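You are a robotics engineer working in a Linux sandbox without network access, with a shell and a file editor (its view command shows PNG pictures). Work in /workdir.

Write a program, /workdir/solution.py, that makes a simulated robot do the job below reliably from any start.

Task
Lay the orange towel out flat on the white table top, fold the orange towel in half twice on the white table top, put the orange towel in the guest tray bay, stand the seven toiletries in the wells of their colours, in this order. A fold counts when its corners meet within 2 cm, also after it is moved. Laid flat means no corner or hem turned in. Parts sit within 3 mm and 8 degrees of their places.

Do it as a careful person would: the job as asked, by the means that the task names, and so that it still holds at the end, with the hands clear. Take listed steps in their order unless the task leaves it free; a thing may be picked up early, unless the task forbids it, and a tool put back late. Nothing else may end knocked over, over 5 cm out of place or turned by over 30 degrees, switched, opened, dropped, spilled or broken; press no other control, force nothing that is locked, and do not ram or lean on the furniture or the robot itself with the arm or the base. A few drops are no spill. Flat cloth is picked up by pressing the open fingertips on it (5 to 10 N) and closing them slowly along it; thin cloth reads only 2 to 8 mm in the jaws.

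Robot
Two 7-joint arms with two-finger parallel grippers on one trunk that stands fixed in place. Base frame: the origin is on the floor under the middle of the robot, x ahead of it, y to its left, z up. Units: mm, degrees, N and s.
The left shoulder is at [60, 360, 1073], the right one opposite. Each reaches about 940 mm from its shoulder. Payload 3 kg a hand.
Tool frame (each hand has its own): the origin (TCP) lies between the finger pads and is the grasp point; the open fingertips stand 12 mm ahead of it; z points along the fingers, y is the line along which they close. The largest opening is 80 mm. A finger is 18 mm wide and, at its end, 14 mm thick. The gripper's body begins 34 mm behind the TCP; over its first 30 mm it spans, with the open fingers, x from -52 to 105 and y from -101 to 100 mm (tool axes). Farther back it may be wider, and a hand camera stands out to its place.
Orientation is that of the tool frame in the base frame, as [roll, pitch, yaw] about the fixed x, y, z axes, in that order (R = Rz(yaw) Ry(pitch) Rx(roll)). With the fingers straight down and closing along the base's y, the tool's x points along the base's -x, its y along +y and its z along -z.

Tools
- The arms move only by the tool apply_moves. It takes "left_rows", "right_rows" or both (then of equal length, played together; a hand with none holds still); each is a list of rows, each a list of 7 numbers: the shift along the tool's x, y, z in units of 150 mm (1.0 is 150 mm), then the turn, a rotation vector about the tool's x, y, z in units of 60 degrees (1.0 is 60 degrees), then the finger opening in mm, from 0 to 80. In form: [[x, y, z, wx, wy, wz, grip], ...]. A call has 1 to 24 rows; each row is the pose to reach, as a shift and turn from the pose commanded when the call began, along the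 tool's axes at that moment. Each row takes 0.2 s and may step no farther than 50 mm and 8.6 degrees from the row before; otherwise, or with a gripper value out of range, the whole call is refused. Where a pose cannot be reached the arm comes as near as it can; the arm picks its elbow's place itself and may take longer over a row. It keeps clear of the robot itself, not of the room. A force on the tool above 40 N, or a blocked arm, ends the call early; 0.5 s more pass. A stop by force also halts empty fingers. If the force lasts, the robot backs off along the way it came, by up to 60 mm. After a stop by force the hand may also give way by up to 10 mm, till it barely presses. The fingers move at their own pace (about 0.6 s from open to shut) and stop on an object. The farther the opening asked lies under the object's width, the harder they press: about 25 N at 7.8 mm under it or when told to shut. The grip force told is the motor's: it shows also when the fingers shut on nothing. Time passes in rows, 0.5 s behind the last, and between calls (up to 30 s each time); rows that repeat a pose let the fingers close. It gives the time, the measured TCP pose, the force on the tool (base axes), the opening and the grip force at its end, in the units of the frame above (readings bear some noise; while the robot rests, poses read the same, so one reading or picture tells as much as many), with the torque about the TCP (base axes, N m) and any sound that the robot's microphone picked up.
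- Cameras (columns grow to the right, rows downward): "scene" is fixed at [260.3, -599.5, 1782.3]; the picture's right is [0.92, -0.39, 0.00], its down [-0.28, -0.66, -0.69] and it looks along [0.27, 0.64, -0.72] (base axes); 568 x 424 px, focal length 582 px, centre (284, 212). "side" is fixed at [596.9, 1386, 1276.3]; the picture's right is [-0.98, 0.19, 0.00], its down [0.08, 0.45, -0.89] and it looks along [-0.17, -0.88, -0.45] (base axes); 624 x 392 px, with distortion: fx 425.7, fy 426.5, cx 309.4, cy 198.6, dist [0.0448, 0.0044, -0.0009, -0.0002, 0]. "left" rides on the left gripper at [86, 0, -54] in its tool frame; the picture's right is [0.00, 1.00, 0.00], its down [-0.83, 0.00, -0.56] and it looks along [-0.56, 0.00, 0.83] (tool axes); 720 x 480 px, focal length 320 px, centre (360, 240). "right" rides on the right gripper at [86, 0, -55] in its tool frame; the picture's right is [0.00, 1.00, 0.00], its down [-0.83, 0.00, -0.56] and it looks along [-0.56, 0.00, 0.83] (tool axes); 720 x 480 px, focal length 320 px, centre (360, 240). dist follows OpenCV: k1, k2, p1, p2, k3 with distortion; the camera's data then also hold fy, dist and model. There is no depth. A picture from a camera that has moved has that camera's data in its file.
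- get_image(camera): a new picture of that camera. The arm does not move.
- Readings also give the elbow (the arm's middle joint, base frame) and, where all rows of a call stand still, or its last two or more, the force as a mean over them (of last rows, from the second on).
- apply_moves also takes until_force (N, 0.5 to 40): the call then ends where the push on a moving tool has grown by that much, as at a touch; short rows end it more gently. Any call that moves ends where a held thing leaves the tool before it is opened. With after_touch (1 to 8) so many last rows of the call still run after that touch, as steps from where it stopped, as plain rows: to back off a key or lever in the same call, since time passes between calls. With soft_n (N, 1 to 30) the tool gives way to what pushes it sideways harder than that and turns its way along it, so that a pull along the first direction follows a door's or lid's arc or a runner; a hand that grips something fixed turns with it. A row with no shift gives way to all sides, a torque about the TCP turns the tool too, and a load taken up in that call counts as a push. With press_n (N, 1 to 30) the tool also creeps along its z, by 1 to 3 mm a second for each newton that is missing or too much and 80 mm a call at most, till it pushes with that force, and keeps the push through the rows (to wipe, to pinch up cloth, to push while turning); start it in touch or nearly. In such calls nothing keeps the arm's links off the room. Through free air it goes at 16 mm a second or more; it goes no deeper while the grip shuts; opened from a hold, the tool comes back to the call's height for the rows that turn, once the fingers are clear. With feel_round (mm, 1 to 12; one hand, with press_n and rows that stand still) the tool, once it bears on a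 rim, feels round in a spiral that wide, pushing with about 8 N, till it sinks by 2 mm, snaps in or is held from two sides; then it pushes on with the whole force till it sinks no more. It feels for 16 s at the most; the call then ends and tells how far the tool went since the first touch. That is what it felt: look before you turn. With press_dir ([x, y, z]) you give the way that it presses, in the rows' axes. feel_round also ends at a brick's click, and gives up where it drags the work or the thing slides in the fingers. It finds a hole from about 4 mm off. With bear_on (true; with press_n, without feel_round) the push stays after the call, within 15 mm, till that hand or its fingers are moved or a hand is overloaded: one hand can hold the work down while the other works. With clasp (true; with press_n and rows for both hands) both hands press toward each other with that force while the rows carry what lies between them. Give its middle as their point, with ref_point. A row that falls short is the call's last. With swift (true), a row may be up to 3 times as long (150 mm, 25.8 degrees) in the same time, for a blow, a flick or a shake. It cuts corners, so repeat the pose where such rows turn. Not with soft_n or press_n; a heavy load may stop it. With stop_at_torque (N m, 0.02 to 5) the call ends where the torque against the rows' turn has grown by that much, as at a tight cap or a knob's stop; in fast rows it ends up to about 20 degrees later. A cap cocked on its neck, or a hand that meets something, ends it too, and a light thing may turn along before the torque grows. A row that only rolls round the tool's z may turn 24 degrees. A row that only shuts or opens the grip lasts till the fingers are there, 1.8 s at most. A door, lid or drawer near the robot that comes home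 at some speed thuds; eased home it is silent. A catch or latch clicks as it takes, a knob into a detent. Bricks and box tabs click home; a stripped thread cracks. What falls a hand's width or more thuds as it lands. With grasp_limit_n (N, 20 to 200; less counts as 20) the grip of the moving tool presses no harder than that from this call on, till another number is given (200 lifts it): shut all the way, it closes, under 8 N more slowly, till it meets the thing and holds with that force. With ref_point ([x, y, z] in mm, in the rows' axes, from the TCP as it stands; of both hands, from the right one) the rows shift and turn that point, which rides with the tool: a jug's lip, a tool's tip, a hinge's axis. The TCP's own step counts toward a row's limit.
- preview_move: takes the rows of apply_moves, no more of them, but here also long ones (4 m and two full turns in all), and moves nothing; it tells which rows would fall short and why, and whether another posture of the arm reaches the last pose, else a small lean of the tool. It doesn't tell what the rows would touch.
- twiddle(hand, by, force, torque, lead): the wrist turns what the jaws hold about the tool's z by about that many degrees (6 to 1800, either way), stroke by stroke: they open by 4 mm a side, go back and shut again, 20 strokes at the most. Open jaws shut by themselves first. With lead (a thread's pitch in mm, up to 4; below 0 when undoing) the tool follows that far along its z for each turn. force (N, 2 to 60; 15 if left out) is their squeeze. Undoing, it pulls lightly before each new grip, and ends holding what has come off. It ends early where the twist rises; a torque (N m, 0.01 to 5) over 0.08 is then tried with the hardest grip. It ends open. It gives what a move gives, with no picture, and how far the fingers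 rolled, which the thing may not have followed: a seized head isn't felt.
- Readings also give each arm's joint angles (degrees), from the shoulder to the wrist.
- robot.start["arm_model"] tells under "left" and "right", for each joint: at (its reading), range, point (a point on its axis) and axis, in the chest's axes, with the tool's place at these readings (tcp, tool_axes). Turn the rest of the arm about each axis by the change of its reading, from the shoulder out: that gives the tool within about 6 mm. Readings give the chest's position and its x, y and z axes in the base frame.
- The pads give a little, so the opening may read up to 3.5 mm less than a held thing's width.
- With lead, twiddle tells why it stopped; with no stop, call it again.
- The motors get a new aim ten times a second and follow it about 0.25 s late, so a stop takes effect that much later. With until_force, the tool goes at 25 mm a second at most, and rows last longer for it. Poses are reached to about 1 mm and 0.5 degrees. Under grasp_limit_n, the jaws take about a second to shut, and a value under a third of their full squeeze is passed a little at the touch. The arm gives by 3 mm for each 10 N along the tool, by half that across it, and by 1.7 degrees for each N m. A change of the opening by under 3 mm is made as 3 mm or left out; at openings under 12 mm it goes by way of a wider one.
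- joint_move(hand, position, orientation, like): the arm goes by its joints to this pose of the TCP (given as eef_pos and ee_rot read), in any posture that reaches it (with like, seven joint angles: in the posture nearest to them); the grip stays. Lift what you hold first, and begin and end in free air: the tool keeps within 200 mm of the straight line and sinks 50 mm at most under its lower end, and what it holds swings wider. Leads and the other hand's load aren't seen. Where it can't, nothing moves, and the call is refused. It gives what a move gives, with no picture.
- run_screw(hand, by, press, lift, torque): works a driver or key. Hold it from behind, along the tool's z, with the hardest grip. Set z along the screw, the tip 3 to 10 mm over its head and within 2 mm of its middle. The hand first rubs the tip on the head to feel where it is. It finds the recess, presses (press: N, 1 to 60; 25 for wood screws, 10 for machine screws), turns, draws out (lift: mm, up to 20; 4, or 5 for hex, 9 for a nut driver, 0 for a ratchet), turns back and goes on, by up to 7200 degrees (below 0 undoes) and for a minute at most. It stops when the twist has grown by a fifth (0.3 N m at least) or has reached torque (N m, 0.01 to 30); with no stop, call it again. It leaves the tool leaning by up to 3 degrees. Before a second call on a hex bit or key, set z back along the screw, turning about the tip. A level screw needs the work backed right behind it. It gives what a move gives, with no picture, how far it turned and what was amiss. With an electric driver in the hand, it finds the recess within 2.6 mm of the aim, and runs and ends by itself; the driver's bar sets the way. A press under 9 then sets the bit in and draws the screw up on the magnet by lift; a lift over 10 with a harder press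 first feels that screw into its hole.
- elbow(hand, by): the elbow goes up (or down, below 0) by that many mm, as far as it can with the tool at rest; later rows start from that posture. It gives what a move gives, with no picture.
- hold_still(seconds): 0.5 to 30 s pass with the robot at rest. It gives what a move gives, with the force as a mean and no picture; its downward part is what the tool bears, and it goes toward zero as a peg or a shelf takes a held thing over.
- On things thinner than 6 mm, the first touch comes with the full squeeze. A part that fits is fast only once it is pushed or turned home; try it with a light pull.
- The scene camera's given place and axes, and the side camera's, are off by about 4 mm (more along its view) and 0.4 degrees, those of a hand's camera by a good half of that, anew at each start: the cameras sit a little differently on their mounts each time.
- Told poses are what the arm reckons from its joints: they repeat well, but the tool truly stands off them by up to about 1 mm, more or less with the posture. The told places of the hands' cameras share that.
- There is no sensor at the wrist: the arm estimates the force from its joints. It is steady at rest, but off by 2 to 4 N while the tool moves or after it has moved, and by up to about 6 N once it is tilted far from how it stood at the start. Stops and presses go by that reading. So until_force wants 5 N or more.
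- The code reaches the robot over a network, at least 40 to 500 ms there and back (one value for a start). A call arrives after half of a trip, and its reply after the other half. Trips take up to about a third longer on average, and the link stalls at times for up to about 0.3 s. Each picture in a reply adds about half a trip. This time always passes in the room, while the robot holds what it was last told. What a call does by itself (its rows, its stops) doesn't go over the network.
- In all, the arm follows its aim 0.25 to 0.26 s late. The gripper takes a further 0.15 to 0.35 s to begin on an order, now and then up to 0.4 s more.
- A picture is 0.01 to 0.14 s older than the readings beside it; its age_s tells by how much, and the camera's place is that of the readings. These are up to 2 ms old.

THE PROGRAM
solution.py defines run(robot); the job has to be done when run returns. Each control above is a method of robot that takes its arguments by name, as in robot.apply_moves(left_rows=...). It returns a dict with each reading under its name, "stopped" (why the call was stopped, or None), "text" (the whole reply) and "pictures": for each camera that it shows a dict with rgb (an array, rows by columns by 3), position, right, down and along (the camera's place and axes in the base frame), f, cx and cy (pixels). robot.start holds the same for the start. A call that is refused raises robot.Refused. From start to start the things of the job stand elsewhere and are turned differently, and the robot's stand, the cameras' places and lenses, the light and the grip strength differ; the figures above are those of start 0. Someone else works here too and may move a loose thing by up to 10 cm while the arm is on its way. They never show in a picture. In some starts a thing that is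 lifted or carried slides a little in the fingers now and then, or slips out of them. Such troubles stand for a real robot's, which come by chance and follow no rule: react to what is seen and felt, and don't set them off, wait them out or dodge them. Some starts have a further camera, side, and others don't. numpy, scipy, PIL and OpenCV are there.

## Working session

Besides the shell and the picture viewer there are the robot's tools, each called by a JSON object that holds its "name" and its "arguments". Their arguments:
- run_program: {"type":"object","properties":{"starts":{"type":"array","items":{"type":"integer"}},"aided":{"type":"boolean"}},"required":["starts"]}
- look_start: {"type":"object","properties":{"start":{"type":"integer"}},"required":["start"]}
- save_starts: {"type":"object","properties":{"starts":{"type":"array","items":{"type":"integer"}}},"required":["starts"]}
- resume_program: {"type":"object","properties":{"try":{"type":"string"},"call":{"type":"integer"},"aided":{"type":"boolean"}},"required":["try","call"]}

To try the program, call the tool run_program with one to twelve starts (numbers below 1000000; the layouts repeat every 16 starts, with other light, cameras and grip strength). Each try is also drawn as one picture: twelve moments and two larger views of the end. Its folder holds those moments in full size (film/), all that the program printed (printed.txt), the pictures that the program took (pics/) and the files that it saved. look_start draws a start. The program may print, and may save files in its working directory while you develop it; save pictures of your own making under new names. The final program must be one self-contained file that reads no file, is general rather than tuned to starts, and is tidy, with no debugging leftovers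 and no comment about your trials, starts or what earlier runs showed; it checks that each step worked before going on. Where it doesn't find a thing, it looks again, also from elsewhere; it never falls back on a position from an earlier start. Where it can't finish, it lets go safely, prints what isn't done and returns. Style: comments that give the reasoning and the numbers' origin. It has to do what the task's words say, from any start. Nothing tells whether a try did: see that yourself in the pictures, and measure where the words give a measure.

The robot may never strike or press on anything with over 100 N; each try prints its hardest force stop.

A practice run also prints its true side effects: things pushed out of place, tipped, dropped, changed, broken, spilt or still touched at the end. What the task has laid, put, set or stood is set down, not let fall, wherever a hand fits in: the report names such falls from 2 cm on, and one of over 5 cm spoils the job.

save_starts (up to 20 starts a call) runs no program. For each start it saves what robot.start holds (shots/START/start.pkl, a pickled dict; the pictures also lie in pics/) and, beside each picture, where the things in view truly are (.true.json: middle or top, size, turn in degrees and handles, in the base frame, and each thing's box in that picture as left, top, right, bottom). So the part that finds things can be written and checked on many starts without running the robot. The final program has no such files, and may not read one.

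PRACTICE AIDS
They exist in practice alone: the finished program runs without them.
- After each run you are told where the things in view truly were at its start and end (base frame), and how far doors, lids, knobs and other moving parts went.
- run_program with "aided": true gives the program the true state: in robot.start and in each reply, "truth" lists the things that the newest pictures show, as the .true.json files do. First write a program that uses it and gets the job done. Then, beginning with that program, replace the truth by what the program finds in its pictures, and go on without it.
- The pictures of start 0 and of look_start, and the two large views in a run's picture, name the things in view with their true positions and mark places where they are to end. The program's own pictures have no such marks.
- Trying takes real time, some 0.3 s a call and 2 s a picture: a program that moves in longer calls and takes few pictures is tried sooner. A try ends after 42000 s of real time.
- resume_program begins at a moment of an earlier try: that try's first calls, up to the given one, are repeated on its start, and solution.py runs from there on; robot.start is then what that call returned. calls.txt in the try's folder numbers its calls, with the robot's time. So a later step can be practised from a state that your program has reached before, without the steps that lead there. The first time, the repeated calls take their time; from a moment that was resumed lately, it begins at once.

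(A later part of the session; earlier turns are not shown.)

{"name": "run_program", "arguments": {"starts": [48,49,50,51,52,53,54,55,56,61,58,63], "aided": true}}

```text
start 48: the program ran to its end; ended at 352 s after 124 calls; force stops 1, the hardest at 40 N; side effects: none; picture: runs/034_start48/film.png
truly, at the start (base frame, mm): orange towel middle [484.0, 465.0, 763.0], its own corners [[431.0, 429.0, 743.0], [515.0, 356.0, 743.0], [553.0, 605.0, 744.0], [407.0, 439.0, 764.0]], 25% lying open; white table top top [565.0, 340.0, 740.0], turned -90.0 degrees; guest tray bay top [440.0, 82.0, 746.0], turned -90.0 degrees; green shampoo miniature middle [745.0, 290.0, 782.0], turned -40.0 degrees; yellow conditioner miniature middle [667.0, 104.0, 782.0], turned -113.0 degrees; blue shower gel miniature middle [776.0, 357.0, 777.0], turned -121.0 degrees; pink body lotion miniature middle [739.0, -56.0, 777.0], turned 66.0 degrees; purple bath foam miniature middle [757.0, 182.0, 785.0], turned 69.0 degrees; white hand wash miniature middle [750.0, 7.0, 779.0], turned 64.0 degrees; red face cream pot middle [652.0, -20.0, 765.0], turned -83.0 degrees
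truly, at the end (base frame, mm): orange towel middle [467.0, 475.0, 747.0], its own corners [[538.0, 245.0, 762.0], [534.0, 237.0, 743.0], [535.0, 710.0, 743.0], [543.0, 710.0, 755.0]], 51% lying open; white table top top [565.0, 340.0, 740.0], turned -90.0 degrees; guest tray bay top [440.0, 82.0, 746.0], turned -90.0 degrees; green shampoo miniature middle [745.0, 290.0, 782.0], turned -40.0 degrees; yellow conditioner miniature middle [667.0, 104.0, 782.0], turned -113.0 degrees; blue shower gel miniature middle [776.0, 357.0, 777.0], turned -121.0 degrees; pink body lotion miniature middle [739.0, -56.0, 777.0], turned 66.0 degrees; purple bath foam miniature middle [757.0, 182.0, 785.0], turned 69.0 degrees; white hand wash miniature middle [750.0, 7.0, 779.0], turned 64.0 degrees; red face cream pot middle [652.0, -20.0, 765.0], turned -83.0 degrees; hand towel middle [832.0, 294.0, 965.0], its own corners [[837.0, 154.0, 828.0], [844.0, 434.0, 835.0], [824.0, 426.0, 853.0], [824.0, 156.0, 859.0]], 8% lying open
flat 109 314 1.0; fold1 124 352 [14, 21, 465, 465, 473, 473]; FAIL TypeError("'NoneType' object is not subscriptable")

start 49: the program ran to its end; ended at 329 s after 110 calls; force stops 1, the hardest at 40 N; side effects: none; picture: runs/034_start49/film.png
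truly, at the start (base frame, mm): orange towel middle [577.0, 56.0, 762.0], its own corners [[526.0, 19.0, 743.0], [616.0, -50.0, 744.0], [628.0, 205.0, 744.0], [507.0, 12.0, 760.0]], 25% lying open; white table top top [665.0, -60.0, 740.0], turned -90.0 degrees; guest tray bay top [540.0, -318.0, 746.0], turned -90.0 degrees; green shampoo miniature middle [824.0, -285.0, 782.0], turned -127.0 degrees; yellow conditioner miniature middle [835.0, -74.0, 782.0], turned 84.0 degrees; blue shower gel miniature middle [728.0, -164.0, 777.0], turned 76.0 degrees; pink body lotion miniature middle [848.0, -455.0, 777.0], turned 170.0 degrees; purple bath foam miniature middle [841.0, -349.0, 785.0], turned -29.0 degrees; white hand wash miniature middle [888.0, -296.0, 779.0], turned -32.0 degrees; red face cream pot middle [749.0, -223.0, 765.0], turned 104.0 degrees; bamboo guest tray middle [540.0, -350.0, 753.0], turned -90.0 degrees; hand towel middle [932.0, -105.0, 965.0], its own corners [[937.0, -246.0, 828.0], [944.0, 35.0, 835.0], [924.0, 27.0, 853.0], [924.0, -244.0, 859.0]], 8% lying open
truly, at the end (base frame, mm): orange towel middle [609.0, 220.0, 747.0], its own corners [[673.0, 459.0, 743.0], [679.0, 454.0, 756.0], [693.0, -7.0, 757.0], [685.0, -17.0, 747.0]], 51% lying open; white table top top [665.0, -60.0, 740.0], turned -90.0 degrees; guest tray bay top [540.0, -318.0, 746.0], turned -90.0 degrees; green shampoo miniature middle [824.0, -285.0, 782.0], turned -127.0 degrees; yellow conditioner miniature middle [835.0, -74.0, 782.0], turned 84.0 degrees; blue shower gel miniature middle [728.0, -164.0, 777.0], turned 76.0 degrees; pink body lotion miniature middle [848.0, -455.0, 777.0], turned 170.0 degrees; purple bath foam miniature middle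 [841.0, -349.0, 785.0], turned -29.0 degrees; white hand wash miniature middle [888.0, -296.0, 779.0], turned -32.0 degrees; red face cream pot middle [749.0, -223.0, 765.0], turned 104.0 degrees; hand towel middle [932.0, -105.0, 965.0], its own corners [[937.0, -246.0, 828.0], [944.0, 35.0, 835.0], [924.0, 27.0, 853.0], [924.0, -244.0, 859.0]], 8% lying open
flat 98 295 0.97; fold1 110 329 [15, 16, 461, 467, 471, 476]; FAIL TypeError("'NoneType' object is not subscriptable")

start 50: the program ran to its end; ended at 230 s after 83 calls; force stops 1, the hardest at 40 N; side effects: none; picture: runs/034_start50/film.png
truly, at the start (base frame, mm): orange towel middle [484.0, 142.0, 763.0], its own corners [[437.0, 98.0, 743.0], [525.0, 34.0, 745.0], [534.0, 290.0, 744.0], [413.0, 103.0, 769.0]], 25% lying open; white table top top [565.0, 40.0, 740.0], turned -90.0 degrees; guest tray bay top [440.0, -218.0, 746.0], turned -90.0 degrees; green shampoo miniature middle [712.0, 6.0, 782.0], turned -133.0 degrees; yellow conditioner miniature middle [801.0, -186.0, 782.0], turned 49.0 degrees; blue shower gel miniature middle [690.0, -220.0, 777.0], turned 156.0 degrees; pink body lotion miniature middle [605.0, -490.0, 777.0], turned 99.0 degrees; purple bath foam miniature middle [830.0, -397.0, 785.0], turned -3.0 degrees; white hand wash miniature middle [547.0, -37.0, 779.0], turned -98.0 degrees; red face cream pot middle [719.0, -88.0, 765.0], turned -110.0 degrees; hand towel middle [832.0, -6.0, 965.0], its own corners [[837.0, -146.0, 828.0], [844.0, 135.0, 835.0], [824.0, 127.0, 853.0], [824.0, -144.0, 859.0]], 8% lying open; bamboo guest tray middle [440.0, -250.0, 753.0], turned -90.0 degrees
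truly, at the end (base frame, mm): orange towel middle [504.0, 354.0, 747.0], its own corners [[577.0, 120.0, 758.0], [570.0, 117.0, 743.0], [567.0, 592.0, 743.0], [580.0, 588.0, 754.0]], 50% lying open; white table top top [565.0, 40.0, 740.0], turned -90.0 degrees; guest tray bay top [440.0, -218.0, 746.0], turned -90.0 degrees; green shampoo miniature middle [712.0, 6.0, 782.0], turned -133.0 degrees; yellow conditioner miniature middle [801.0, -186.0, 782.0], turned 49.0 degrees; blue shower gel miniature middle [690.0, -220.0, 777.0], turned 156.0 degrees; pink body lotion miniature middle [605.0, -490.0, 777.0], turned 99.0 degrees; purple bath foam miniature middle [830.0, -397.0, 785.0], turned -3.0 degrees; white hand wash miniature middle [547.0, -37.0, 779.0], turned -98.0 degrees; red face cream pot middle [719.0, -88.0, 765.0], turned -110.0 degrees
flat 68 194 1.0; fold1 83 230 [17, 17, 468, 471, 472, 475]; FAIL TypeError("'NoneType' object is not subscriptable")

start 51: the program ran to its end; ended at 377 s after 121 calls; force stops 2, the hardest at 40 N; side effects: none; picture: runs/034_start51/film.png
truly, at the start (base frame, mm): orange towel middle [516.0, 138.0, 760.0], its own corners [[472.0, 92.0, 743.0], [566.0, 33.0, 743.0], [570.0, 287.0, 744.0], [370.0, 145.0, 743.0]], 28% lying open; white table top top [665.0, -60.0, 740.0], turned -90.0 degrees; guest tray bay top [540.0, -318.0, 746.0], turned -90.0 degrees; green shampoo miniature middle [726.0, -159.0, 782.0], turned -86.0 degrees; yellow conditioner miniature middle [851.0, -419.0, 782.0], turned 165.0 degrees; blue shower gel miniature middle [804.0, -509.0, 777.0], turned 176.0 degrees; pink body lotion miniature middle [779.0, -266.0, 777.0], turned 24.0 degrees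; purple bath foam miniature middle [597.0, -134.0, 785.0], turned -25.0 degrees; white hand wash miniature middle [806.0, 4.0, 779.0], turned 126.0 degrees; red face cream pot middle [760.0, -107.0, 765.0], turned -13.0 degrees; bamboo guest tray middle [540.0, -350.0, 753.0], turned -90.0 degrees; hand towel middle [932.0, -105.0, 965.0], its own corners [[937.0, -246.0, 828.0], [944.0, 35.0, 835.0], [924.0, 27.0, 853.0], [924.0, -244.0, 859.0]], 8% lying open
truly, at the end (base frame, mm): orange towel middle [570.0, 248.0, 746.0], its own corners [[635.0, 16.0, 760.0], [631.0, 9.0, 743.0], [652.0, 481.0, 743.0], [643.0, 482.0, 753.0]], 52% lying open; white table top top [665.0, -60.0, 740.0], turned -90.0 degrees; guest tray bay top [540.0, -318.0, 746.0], turned -90.0 degrees; green shampoo miniature middle [726.0, -159.0, 782.0], turned -86.0 degrees; yellow conditioner miniature middle [851.0, -419.0, 782.0], turned 165.0 degrees; blue shower gel miniature middle [804.0, -509.0, 777.0], turned 176.0 degrees; pink body lotion miniature middle [779.0, -266.0, 777.0], turned 24.0 degrees; purple bath foam miniature middle [597.0, -134.0, 785.0], turned -25.0 degrees; white hand wash miniature middle [806.0, 4.0, 779.0], turned 126.0 degrees; red face cream pot middle [760.0, -107.0, 765.0], turned -13.0 degrees
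flat 109 343 0.99; fold1 121 377 [13, 19, 466, 466, 472, 473]; FAIL TypeError("'NoneType' object is not subscriptable")

start 52: the program ran to its end; ended at 196 s after 73 calls; force stops 0; side effects: none; picture: runs/034_start52/film.png
truly, at the start (base frame, mm): orange towel middle [546.0, 115.0, 761.0], its own corners [[492.0, 69.0, 743.0], [594.0, 17.0, 743.0], [601.0, 267.0, 744.0], [427.0, 85.0, 743.0]], 27% lying open; white table top top [615.0, -10.0, 740.0], turned -90.0 degrees; guest tray bay top [490.0, -268.0, 746.0], turned -90.0 degrees; green shampoo miniature middle [695.0, -14.0, 782.0], turned -179.0 degrees; yellow conditioner miniature middle [671.0, -111.0, 782.0], turned 55.0 degrees; blue shower gel miniature middle [787.0, -310.0, 777.0], turned 160.0 degrees; pink body lotion miniature middle [589.0, -523.0, 777.0], turned 6.0 degrees; purple bath foam miniature middle [720.0, 46.0, 785.0], turned 2.0 degrees; white hand wash miniature middle [787.0, 59.0, 779.0], turned -153.0 degrees; red face cream pot middle [775.0, -203.0, 765.0], turned -80.0 degrees; bamboo guest tray middle [490.0, -300.0, 753.0], turned -90.0 degrees; hand towel middle [882.0, -56.0, 965.0], its own corners [[887.0, -196.0, 828.0], [894.0, 85.0, 835.0], [874.0, 77.0, 853.0], [874.0, -194.0, 859.0]], 8% lying open
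truly, at the end (base frame, mm): orange towel middle [544.0, 287.0, 746.0], its own corners [[618.0, 48.0, 743.0], [621.0, 56.0, 756.0], [616.0, 523.0, 754.0], [611.0, 526.0, 743.0]], 51% lying open; white table top top [615.0, -10.0, 740.0], turned -90.0 degrees; guest tray bay top [490.0, -268.0, 746.0], turned -90.0 degrees; green shampoo miniature middle [695.0, -14.0, 782.0], turned -179.0 degrees; yellow conditioner miniature middle [671.0, -111.0, 782.0], turned 55.0 degrees; blue shower gel miniature middle [787.0, -310.0, 777.0], turned 160.0 degrees; pink body lotion miniature middle [589.0, -523.0, 777.0], turned 6.0 degrees; purple bath foam miniature middle [793.0, 202.0, 785.0], turned -18.0 degrees; white hand wash miniature middle [787.0, 59.0, 779.0], turned -153.0 degrees; red face cream pot middle [775.0, -203.0, 765.0], turned -80.0 degrees
flat 58 159 0.96; fold1 73 196 [12, 16, 467, 470, 475, 478]; FAIL TypeError("'NoneType' object is not subscriptable")

start 53: the program ran to its end; ended at 338 s after 109 calls; force stops 4, the hardest at 40 N; side effects: none; picture: runs/034_start53/film.png
truly, at the start (base frame, mm): orange towel middle [497.0, 103.0, 764.0], its own corners [[428.0, 78.0, 743.0], [514.0, -4.0, 743.0], [567.0, 233.0, 743.0], [391.0, 95.0, 743.0]], 24% lying open; white table top top [565.0, 40.0, 740.0], turned -90.0 degrees; guest tray bay top [440.0, -218.0, 746.0], turned -90.0 degrees; green shampoo miniature middle [753.0, -338.0, 782.0], turned -30.0 degrees; yellow conditioner miniature middle [803.0, -104.0, 782.0], turned -153.0 degrees; blue shower gel miniature middle [732.0, 40.0, 777.0], turned 66.0 degrees; pink body lotion miniature middle [702.0, -224.0, 777.0], turned -154.0 degrees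; purple bath foam miniature middle [773.0, -182.0, 785.0], turned -51.0 degrees; white hand wash miniature middle [596.0, -59.0, 779.0], turned -47.0 degrees; red face cream pot middle [818.0, -257.0, 765.0], turned 159.0 degrees; bamboo guest tray middle [440.0, -250.0, 753.0], turned -90.0 degrees; hand towel middle [832.0, -6.0, 965.0], its own corners [[837.0, -146.0, 828.0], [844.0, 134.0, 835.0], [824.0, 126.0, 853.0], [824.0, -144.0, 859.0]], 8% lying open
truly, at the end (base frame, mm): orange towel middle [506.0, 342.0, 747.0], its own corners [[582.0, 109.0, 758.0], [578.0, 107.0, 743.0], [567.0, 582.0, 744.0], [580.0, 575.0, 754.0]], 51% lying open; white table top top [565.0, 40.0, 740.0], turned -90.0 degrees; guest tray bay top [440.0, -218.0, 746.0], turned -90.0 degrees; green shampoo miniature middle [753.0, -338.0, 782.0], turned -30.0 degrees; yellow conditioner miniature middle [803.0, -104.0, 782.0], turned -153.0 degrees; blue shower gel miniature middle [732.0, 40.0, 777.0], turned 66.0 degrees; pink body lotion miniature middle [702.0, -224.0, 777.0], turned -154.0 degrees; purple bath foam miniature middle [773.0, -182.0, 785.0], turned -51.0 degrees; white hand wash miniature middle [596.0, -59.0, 779.0], turned -47.0 degrees; red face cream pot middle [818.0, -257.0, 765.0], turned 159.0 degrees
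flat 97 301 0.99; fold1 109 337 [16, 18, 466, 468, 473, 475]; FAIL TypeError("'NoneType' object is not subscriptable")

start 54: the program ran to its end; ended at 163 s after 56 calls; force stops 0; side effects: none; picture: runs/034_start54/film.png
truly, at the start (base frame, mm): orange towel middle [567.0, 154.0, 758.0], its own corners [[503.0, 118.0, 743.0], [579.0, 35.0, 743.0], [664.0, 288.0, 744.0], [428.0, 244.0, 744.0]], 32% lying open; white table top top [665.0, -60.0, 740.0], turned -90.0 degrees; guest tray bay top [540.0, -318.0, 746.0], turned -90.0 degrees; green shampoo miniature middle [929.0, -421.0, 782.0], turned -34.0 degrees; yellow conditioner miniature middle [826.0, -351.0, 782.0], turned 142.0 degrees; blue shower gel miniature middle [820.0, -219.0, 777.0], turned -80.0 degrees; pink body lotion miniature middle [745.0, -366.0, 777.0], turned 168.0 degrees; purple bath foam miniature middle [738.0, -484.0, 785.0], turned -38.0 degrees; white hand wash miniature middle [706.0, -134.0, 779.0], turned -15.0 degrees; red face cream pot middle [831.0, -423.0, 765.0], turned 140.0 degrees; bamboo guest tray middle [540.0, -350.0, 753.0], turned -90.0 degrees; hand towel middle [932.0, -106.0, 965.0], its own corners [[937.0, -246.0, 828.0], [944.0, 34.0, 835.0], [924.0, 26.0, 853.0], [924.0, -244.0, 859.0]], 8% lying open
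truly, at the end (base frame, mm): orange towel middle [608.0, 248.0, 746.0], its own corners [[678.0, 10.0, 743.0], [682.0, 17.0, 756.0], [683.0, 473.0, 751.0], [684.0, 487.0, 743.0]], 52% lying open; white table top top [665.0, -60.0, 740.0], turned -90.0 degrees; guest tray bay top [540.0, -318.0, 746.0], turned -90.0 degrees; green shampoo miniature middle [929.0, -421.0, 782.0], turned -34.0 degrees; yellow conditioner miniature middle [826.0, -351.0, 782.0], turned 142.0 degrees; blue shower gel miniature middle [820.0, -219.0, 777.0], turned -80.0 degrees; pink body lotion miniature middle [745.0, -366.0, 777.0], turned 168.0 degrees; purple bath foam miniature middle [738.0, -484.0, 785.0], turned -38.0 degrees; white hand wash miniature middle [706.0, -134.0, 779.0], turned -15.0 degrees; red face cream pot middle [831.0, -423.0, 765.0], turned 140.0 degrees; hand towel middle [932.0, -106.0, 965.0], its own corners [[937.0, -246.0, 828.0], [944.0, 34.0, 835.0], [924.0, 26.0, 853.0], [924.0, -244.0, 859.0]], 8% lying open
flat 44 126 0.99; fold1 56 163 [15, 16, 456, 463, 470, 477]; FAIL TypeError("'NoneType' object is not subscriptable")

start 55: the program ran to its end; ended at 235 s after 74 calls; force stops 1, the hardest at 40 N; side effects: none; picture: runs/034_start55/film.png
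truly, at the start (base frame, mm): orange towel middle [614.0, 132.0, 762.0], its own corners [[567.0, 91.0, 743.0], [654.0, 28.0, 746.0], [674.0, 274.0, 744.0], [499.0, 113.0, 747.0]], 25% lying open; white table top top [665.0, 40.0, 740.0], turned -90.0 degrees; guest tray bay top [540.0, -218.0, 746.0], turned -90.0 degrees; green shampoo miniature middle [776.0, -479.0, 782.0], turned 21.0 degrees; yellow conditioner miniature middle [830.0, -80.0, 782.0], turned -157.0 degrees; blue shower gel miniature middle [708.0, -464.0, 777.0], turned -96.0 degrees; pink body lotion miniature middle [887.0, -230.0, 777.0], turned -93.0 degrees; purple bath foam miniature middle [627.0, -34.0, 785.0], turned -129.0 degrees; white hand wash miniature middle [833.0, -169.0, 779.0], turned 66.0 degrees; red face cream pot middle [844.0, -293.0, 765.0], turned 17.0 degrees; bamboo guest tray middle [540.0, -250.0, 753.0], turned -90.0 degrees; hand towel middle [932.0, -5.0, 965.0], its own corners [[937.0, -146.0, 828.0], [944.0, 135.0, 835.0], [924.0, 127.0, 853.0], [924.0, -144.0, 859.0]], 8% lying open
truly, at the end (base frame, mm): orange towel middle [570.0, 354.0, 747.0], its own corners [[647.0, 121.0, 756.0], [639.0, 117.0, 743.0], [634.0, 592.0, 743.0], [641.0, 591.0, 752.0]], 50% lying open; white table top top [665.0, 40.0, 740.0], turned -90.0 degrees; guest tray bay top [540.0, -218.0, 746.0], turned -90.0 degrees; green shampoo miniature middle [776.0, -479.0, 782.0], turned 21.0 degrees; yellow conditioner miniature middle [830.0, -80.0, 782.0], turned -157.0 degrees; blue shower gel miniature middle [708.0, -464.0, 777.0], turned -96.0 degrees; pink body lotion miniature middle [887.0, -230.0, 777.0], turned -93.0 degrees; purple bath foam miniature middle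 [627.0, -34.0, 785.0], turned -129.0 degrees; white hand wash miniature middle [833.0, -169.0, 779.0], turned 66.0 degrees; red face cream pot middle [844.0, -293.0, 765.0], turned 17.0 degrees
flat 62 201 0.99; fold1 74 234 [11, 16, 470, 471, 474, 475]; FAIL TypeError("'NoneType' object is not subscriptable")

start 56: the program ran to its end; ended at 287 s after 108 calls; force stops 1, the hardest at 40 N; side effects: none; picture: runs/034_start56/film.png
truly, at the start (base frame, mm): orange towel middle [489.0, 142.0, 761.0], its own corners [[402.0, 111.0, 743.0], [507.0, 34.0, 743.0], [617.0, 247.0, 743.0], [377.0, 255.0, 744.0]], 28% lying open; white table top top [615.0, -60.0, 740.0], turned -90.0 degrees; guest tray bay top [490.0, -318.0, 746.0], turned -90.0 degrees; green shampoo miniature middle [695.0, -290.0, 782.0], turned 138.0 degrees; yellow conditioner miniature middle [801.0, -334.0, 782.0], turned -166.0 degrees; blue shower gel miniature middle [737.0, -470.0, 777.0], turned 0.0 degrees; pink body lotion miniature middle [712.0, -64.0, 777.0], turned 33.0 degrees; purple bath foam miniature middle [696.0, -402.0, 785.0], turned 43.0 degrees; white hand wash miniature middle [754.0, 17.0, 779.0], turned -45.0 degrees; red face cream pot middle [862.0, -495.0, 765.0], turned 133.0 degrees; folded pyjama top middle [537.0, 693.0, 771.0], turned -89.0 degrees; folded pyjama top middle [540.0, 698.0, 750.0], turned -91.0 degrees
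truly, at the end (base frame, mm): orange towel middle [455.0, 256.0, 743.0], its own corners [[579.0, 9.0, 743.0], [286.0, 34.0, 743.0], [320.0, 498.0, 743.0], [612.0, 486.0, 743.0]], 98% lying open; white table top top [615.0, -60.0, 740.0], turned -90.0 degrees; guest tray bay top [490.0, -318.0, 746.0], turned -90.0 degrees; green shampoo miniature middle [695.0, -290.0, 782.0], turned 138.0 degrees; yellow conditioner miniature middle [801.0, -334.0, 782.0], turned -166.0 degrees; blue shower gel miniature middle [737.0, -470.0, 777.0], turned 0.0 degrees; pink body lotion miniature middle [712.0, -64.0, 777.0], turned 33.0 degrees; purple bath foam miniature middle [696.0, -402.0, 785.0], turned 43.0 degrees; white hand wash miniature middle [754.0, 17.0, 779.0], turned -45.0 degrees; red face cream pot middle [862.0, -495.0, 765.0], turned 133.0 degrees; bamboo guest tray middle [490.0, -350.0, 753.0], turned -90.0 degrees
flat 108 287 0.98; FAIL Trouble('the near corners are out of reach')

start 61: the program ran to its end; ended at 210 s after 75 calls; force stops 0; side effects: none; picture: runs/034_start61/film.png
truly, at the start (base frame, mm): orange towel middle [437.0, 68.0, 761.0], its own corners [[392.0, 23.0, 743.0], [488.0, -34.0, 743.0], [490.0, 213.0, 743.0], [302.0, 36.0, 743.0]], 26% lying open; white table top top [565.0, -60.0, 740.0], turned -90.0 degrees; guest tray bay top [440.0, -318.0, 746.0], turned -90.0 degrees; green shampoo miniature middle [531.0, -156.0, 782.0], turned -26.0 degrees; yellow conditioner miniature middle [736.0, -282.0, 782.0], turned 133.0 degrees; blue shower gel miniature middle [674.0, -188.0, 777.0], turned -104.0 degrees; pink body lotion miniature middle [644.0, -401.0, 777.0], turned -47.0 degrees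; purple bath foam miniature middle [639.0, -243.0, 785.0], turned -13.0 degrees; white hand wash miniature middle [827.0, -463.0, 779.0], turned 36.0 degrees; red face cream pot middle [671.0, -116.0, 765.0], turned 155.0 degrees; hand towel middle [832.0, -106.0, 965.0], its own corners [[837.0, -246.0, 828.0], [844.0, 35.0, 835.0], [824.0, 27.0, 853.0], [824.0, -244.0, 859.0]], 8% lying open; bamboo guest tray middle [440.0, -350.0, 753.0], turned -90.0 degrees
truly, at the end (base frame, mm): orange towel middle [562.0, 254.0, 746.0], its own corners [[628.0, 14.0, 750.0], [636.0, 23.0, 751.0], [635.0, 487.0, 751.0], [638.0, 491.0, 743.0]], 51% lying open; white table top top [565.0, -60.0, 740.0], turned -90.0 degrees; guest tray bay top [440.0, -318.0, 746.0], turned -90.0 degrees; green shampoo miniature middle [531.0, -156.0, 782.0], turned -26.0 degrees; yellow conditioner miniature middle [736.0, -282.0, 782.0], turned 133.0 degrees; blue shower gel miniature middle [674.0, -188.0, 777.0], turned -104.0 degrees; pink body lotion miniature middle [644.0, -401.0, 777.0], turned -47.0 degrees; purple bath foam miniature middle [639.0, -243.0, 785.0], turned -13.0 degrees; white hand wash miniature middle [827.0, -463.0, 779.0], turned 36.0 degrees; red face cream pot middle [742.0, -89.0, 765.0], turned 25.0 degrees; bamboo guest tray middle [440.0, -350.0, 753.0], turned -90.0 degrees; hand towel middle [832.0, -106.0, 965.0], its own corners [[837.0, -246.0, 828.0], [844.0, 35.0, 835.0], [824.0, 27.0, 853.0], [824.0, -244.0, 859.0]], 8% lying open
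flat 60 170 0.98; fold1 75 209 [9, 12, 464, 468, 473, 477]; FAIL TypeError("'NoneType' object is not subscriptable")

start 58: the program ran to its end; ended at 126 s after 47 calls; force stops 0; side effects: none; picture: runs/034_start58/film.png
truly, at the start (base frame, mm): orange towel middle [689.0, 71.0, 762.0], its own corners [[625.0, 48.0, 743.0], [682.0, -41.0, 744.0], [805.0, 195.0, 744.0], [581.0, 98.0, 763.0]], 27% lying open; white table top top [715.0, -60.0, 740.0], turned -90.0 degrees; guest tray bay top [590.0, -318.0, 746.0], turned -90.0 degrees; green shampoo miniature middle [793.0, -366.0, 782.0], turned -135.0 degrees; yellow conditioner miniature middle [883.0, -309.0, 782.0], turned 124.0 degrees; blue shower gel miniature middle [889.0, -125.0, 777.0], turned 74.0 degrees; pink body lotion miniature middle [838.0, -205.0, 777.0], turned -99.0 degrees; purple bath foam miniature middle [856.0, -439.0, 785.0], turned -33.0 degrees; white hand wash miniature middle [716.0, -174.0, 779.0], turned -153.0 degrees; red face cream pot middle [788.0, -57.0, 765.0], turned 176.0 degrees; bamboo guest tray middle [590.0, -350.0, 753.0], turned -90.0 degrees
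truly, at the end (base frame, mm): orange towel middle [645.0, 247.0, 746.0], its own corners [[711.0, 9.0, 758.0], [706.0, 7.0, 743.0], [721.0, 484.0, 743.0], [728.0, 479.0, 752.0]], 51% lying open; white table top top [715.0, -60.0, 740.0], turned -90.0 degrees; guest tray bay top [590.0, -318.0, 746.0], turned -90.0 degrees; green shampoo miniature middle [793.0, -366.0, 782.0], turned -135.0 degrees; yellow conditioner miniature middle [883.0, -309.0, 782.0], turned 124.0 degrees; blue shower gel miniature middle [889.0, -125.0, 777.0], turned 74.0 degrees; pink body lotion miniature middle [838.0, -205.0, 777.0], turned -99.0 degrees; purple bath foam miniature middle [856.0, -439.0, 785.0], turned -33.0 degrees; white hand wash miniature middle [716.0, -174.0, 779.0], turned -153.0 degrees; red face cream pot middle [788.0, -57.0, 765.0], turned 176.0 degrees
flat 35 95 0.99; fold1 47 126 [12, 16, 470, 473, 475, 477]; FAIL TypeError("'NoneType' object is not subscriptable")

start 63: the program ran to its end; ended at 193 s after 79 calls; force stops 0; side effects: none; picture: runs/034_start63/film.png
truly, at the start (base frame, mm): orange towel middle [579.0, 184.0, 762.0], its own corners [[517.0, 164.0, 743.0], [573.0, 72.0, 743.0], [686.0, 301.0, 744.0], [466.0, 198.0, 757.0]], 27% lying open; white table top top [615.0, 90.0, 740.0], turned -90.0 degrees; guest tray bay top [490.0, -168.0, 746.0], turned -90.0 degrees; green shampoo miniature middle [721.0, 183.0, 782.0], turned -132.0 degrees; yellow conditioner miniature middle [785.0, -152.0, 782.0], turned -107.0 degrees; blue shower gel miniature middle [856.0, -142.0, 777.0], turned -179.0 degrees; pink body lotion miniature middle [711.0, -226.0, 777.0], turned 49.0 degrees; purple bath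 foam miniature middle [829.0, -368.0, 785.0], turned -43.0 degrees; white hand wash miniature middle [773.0, 50.0, 779.0], turned 143.0 degrees; red face cream pot middle [699.0, 54.0, 765.0], turned 82.0 degrees; bamboo guest tray middle [490.0, -200.0, 753.0], turned -90.0 degrees
truly, at the end (base frame, mm): orange towel middle [557.0, 367.0, 746.0], its own corners [[631.0, 132.0, 756.0], [626.0, 128.0, 743.0], [625.0, 606.0, 743.0], [632.0, 605.0, 754.0]], 49% lying open; white table top top [615.0, 90.0, 740.0], turned -90.0 degrees; guest tray bay top [490.0, -168.0, 746.0], turned -90.0 degrees; green shampoo miniature middle [795.0, 181.0, 782.0], turned -112.0 degrees; yellow conditioner miniature middle [785.0, -152.0, 782.0], turned -107.0 degrees; blue shower gel miniature middle [856.0, -142.0, 777.0], turned -179.0 degrees; pink body lotion miniature middle [711.0, -226.0, 777.0], turned 49.0 degrees; purple bath foam miniature middle [829.0, -368.0, 785.0], turned -43.0 degrees; white hand wash miniature middle [773.0, 50.0, 779.0], turned 143.0 degrees; red face cream pot middle [699.0, 54.0, 765.0], turned 82.0 degrees; hand towel middle [882.0, 44.0, 965.0], its own corners [[887.0, -96.0, 828.0], [894.0, 185.0, 835.0], [874.0, 177.0, 853.0], [874.0, -94.0, 859.0]], 8% lying open
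flat 67 163 0.96; fold1 79 193 [13, 14, 473, 474, 477, 478]; FAIL TypeError("'NoneType' object is not subscriptable")
```

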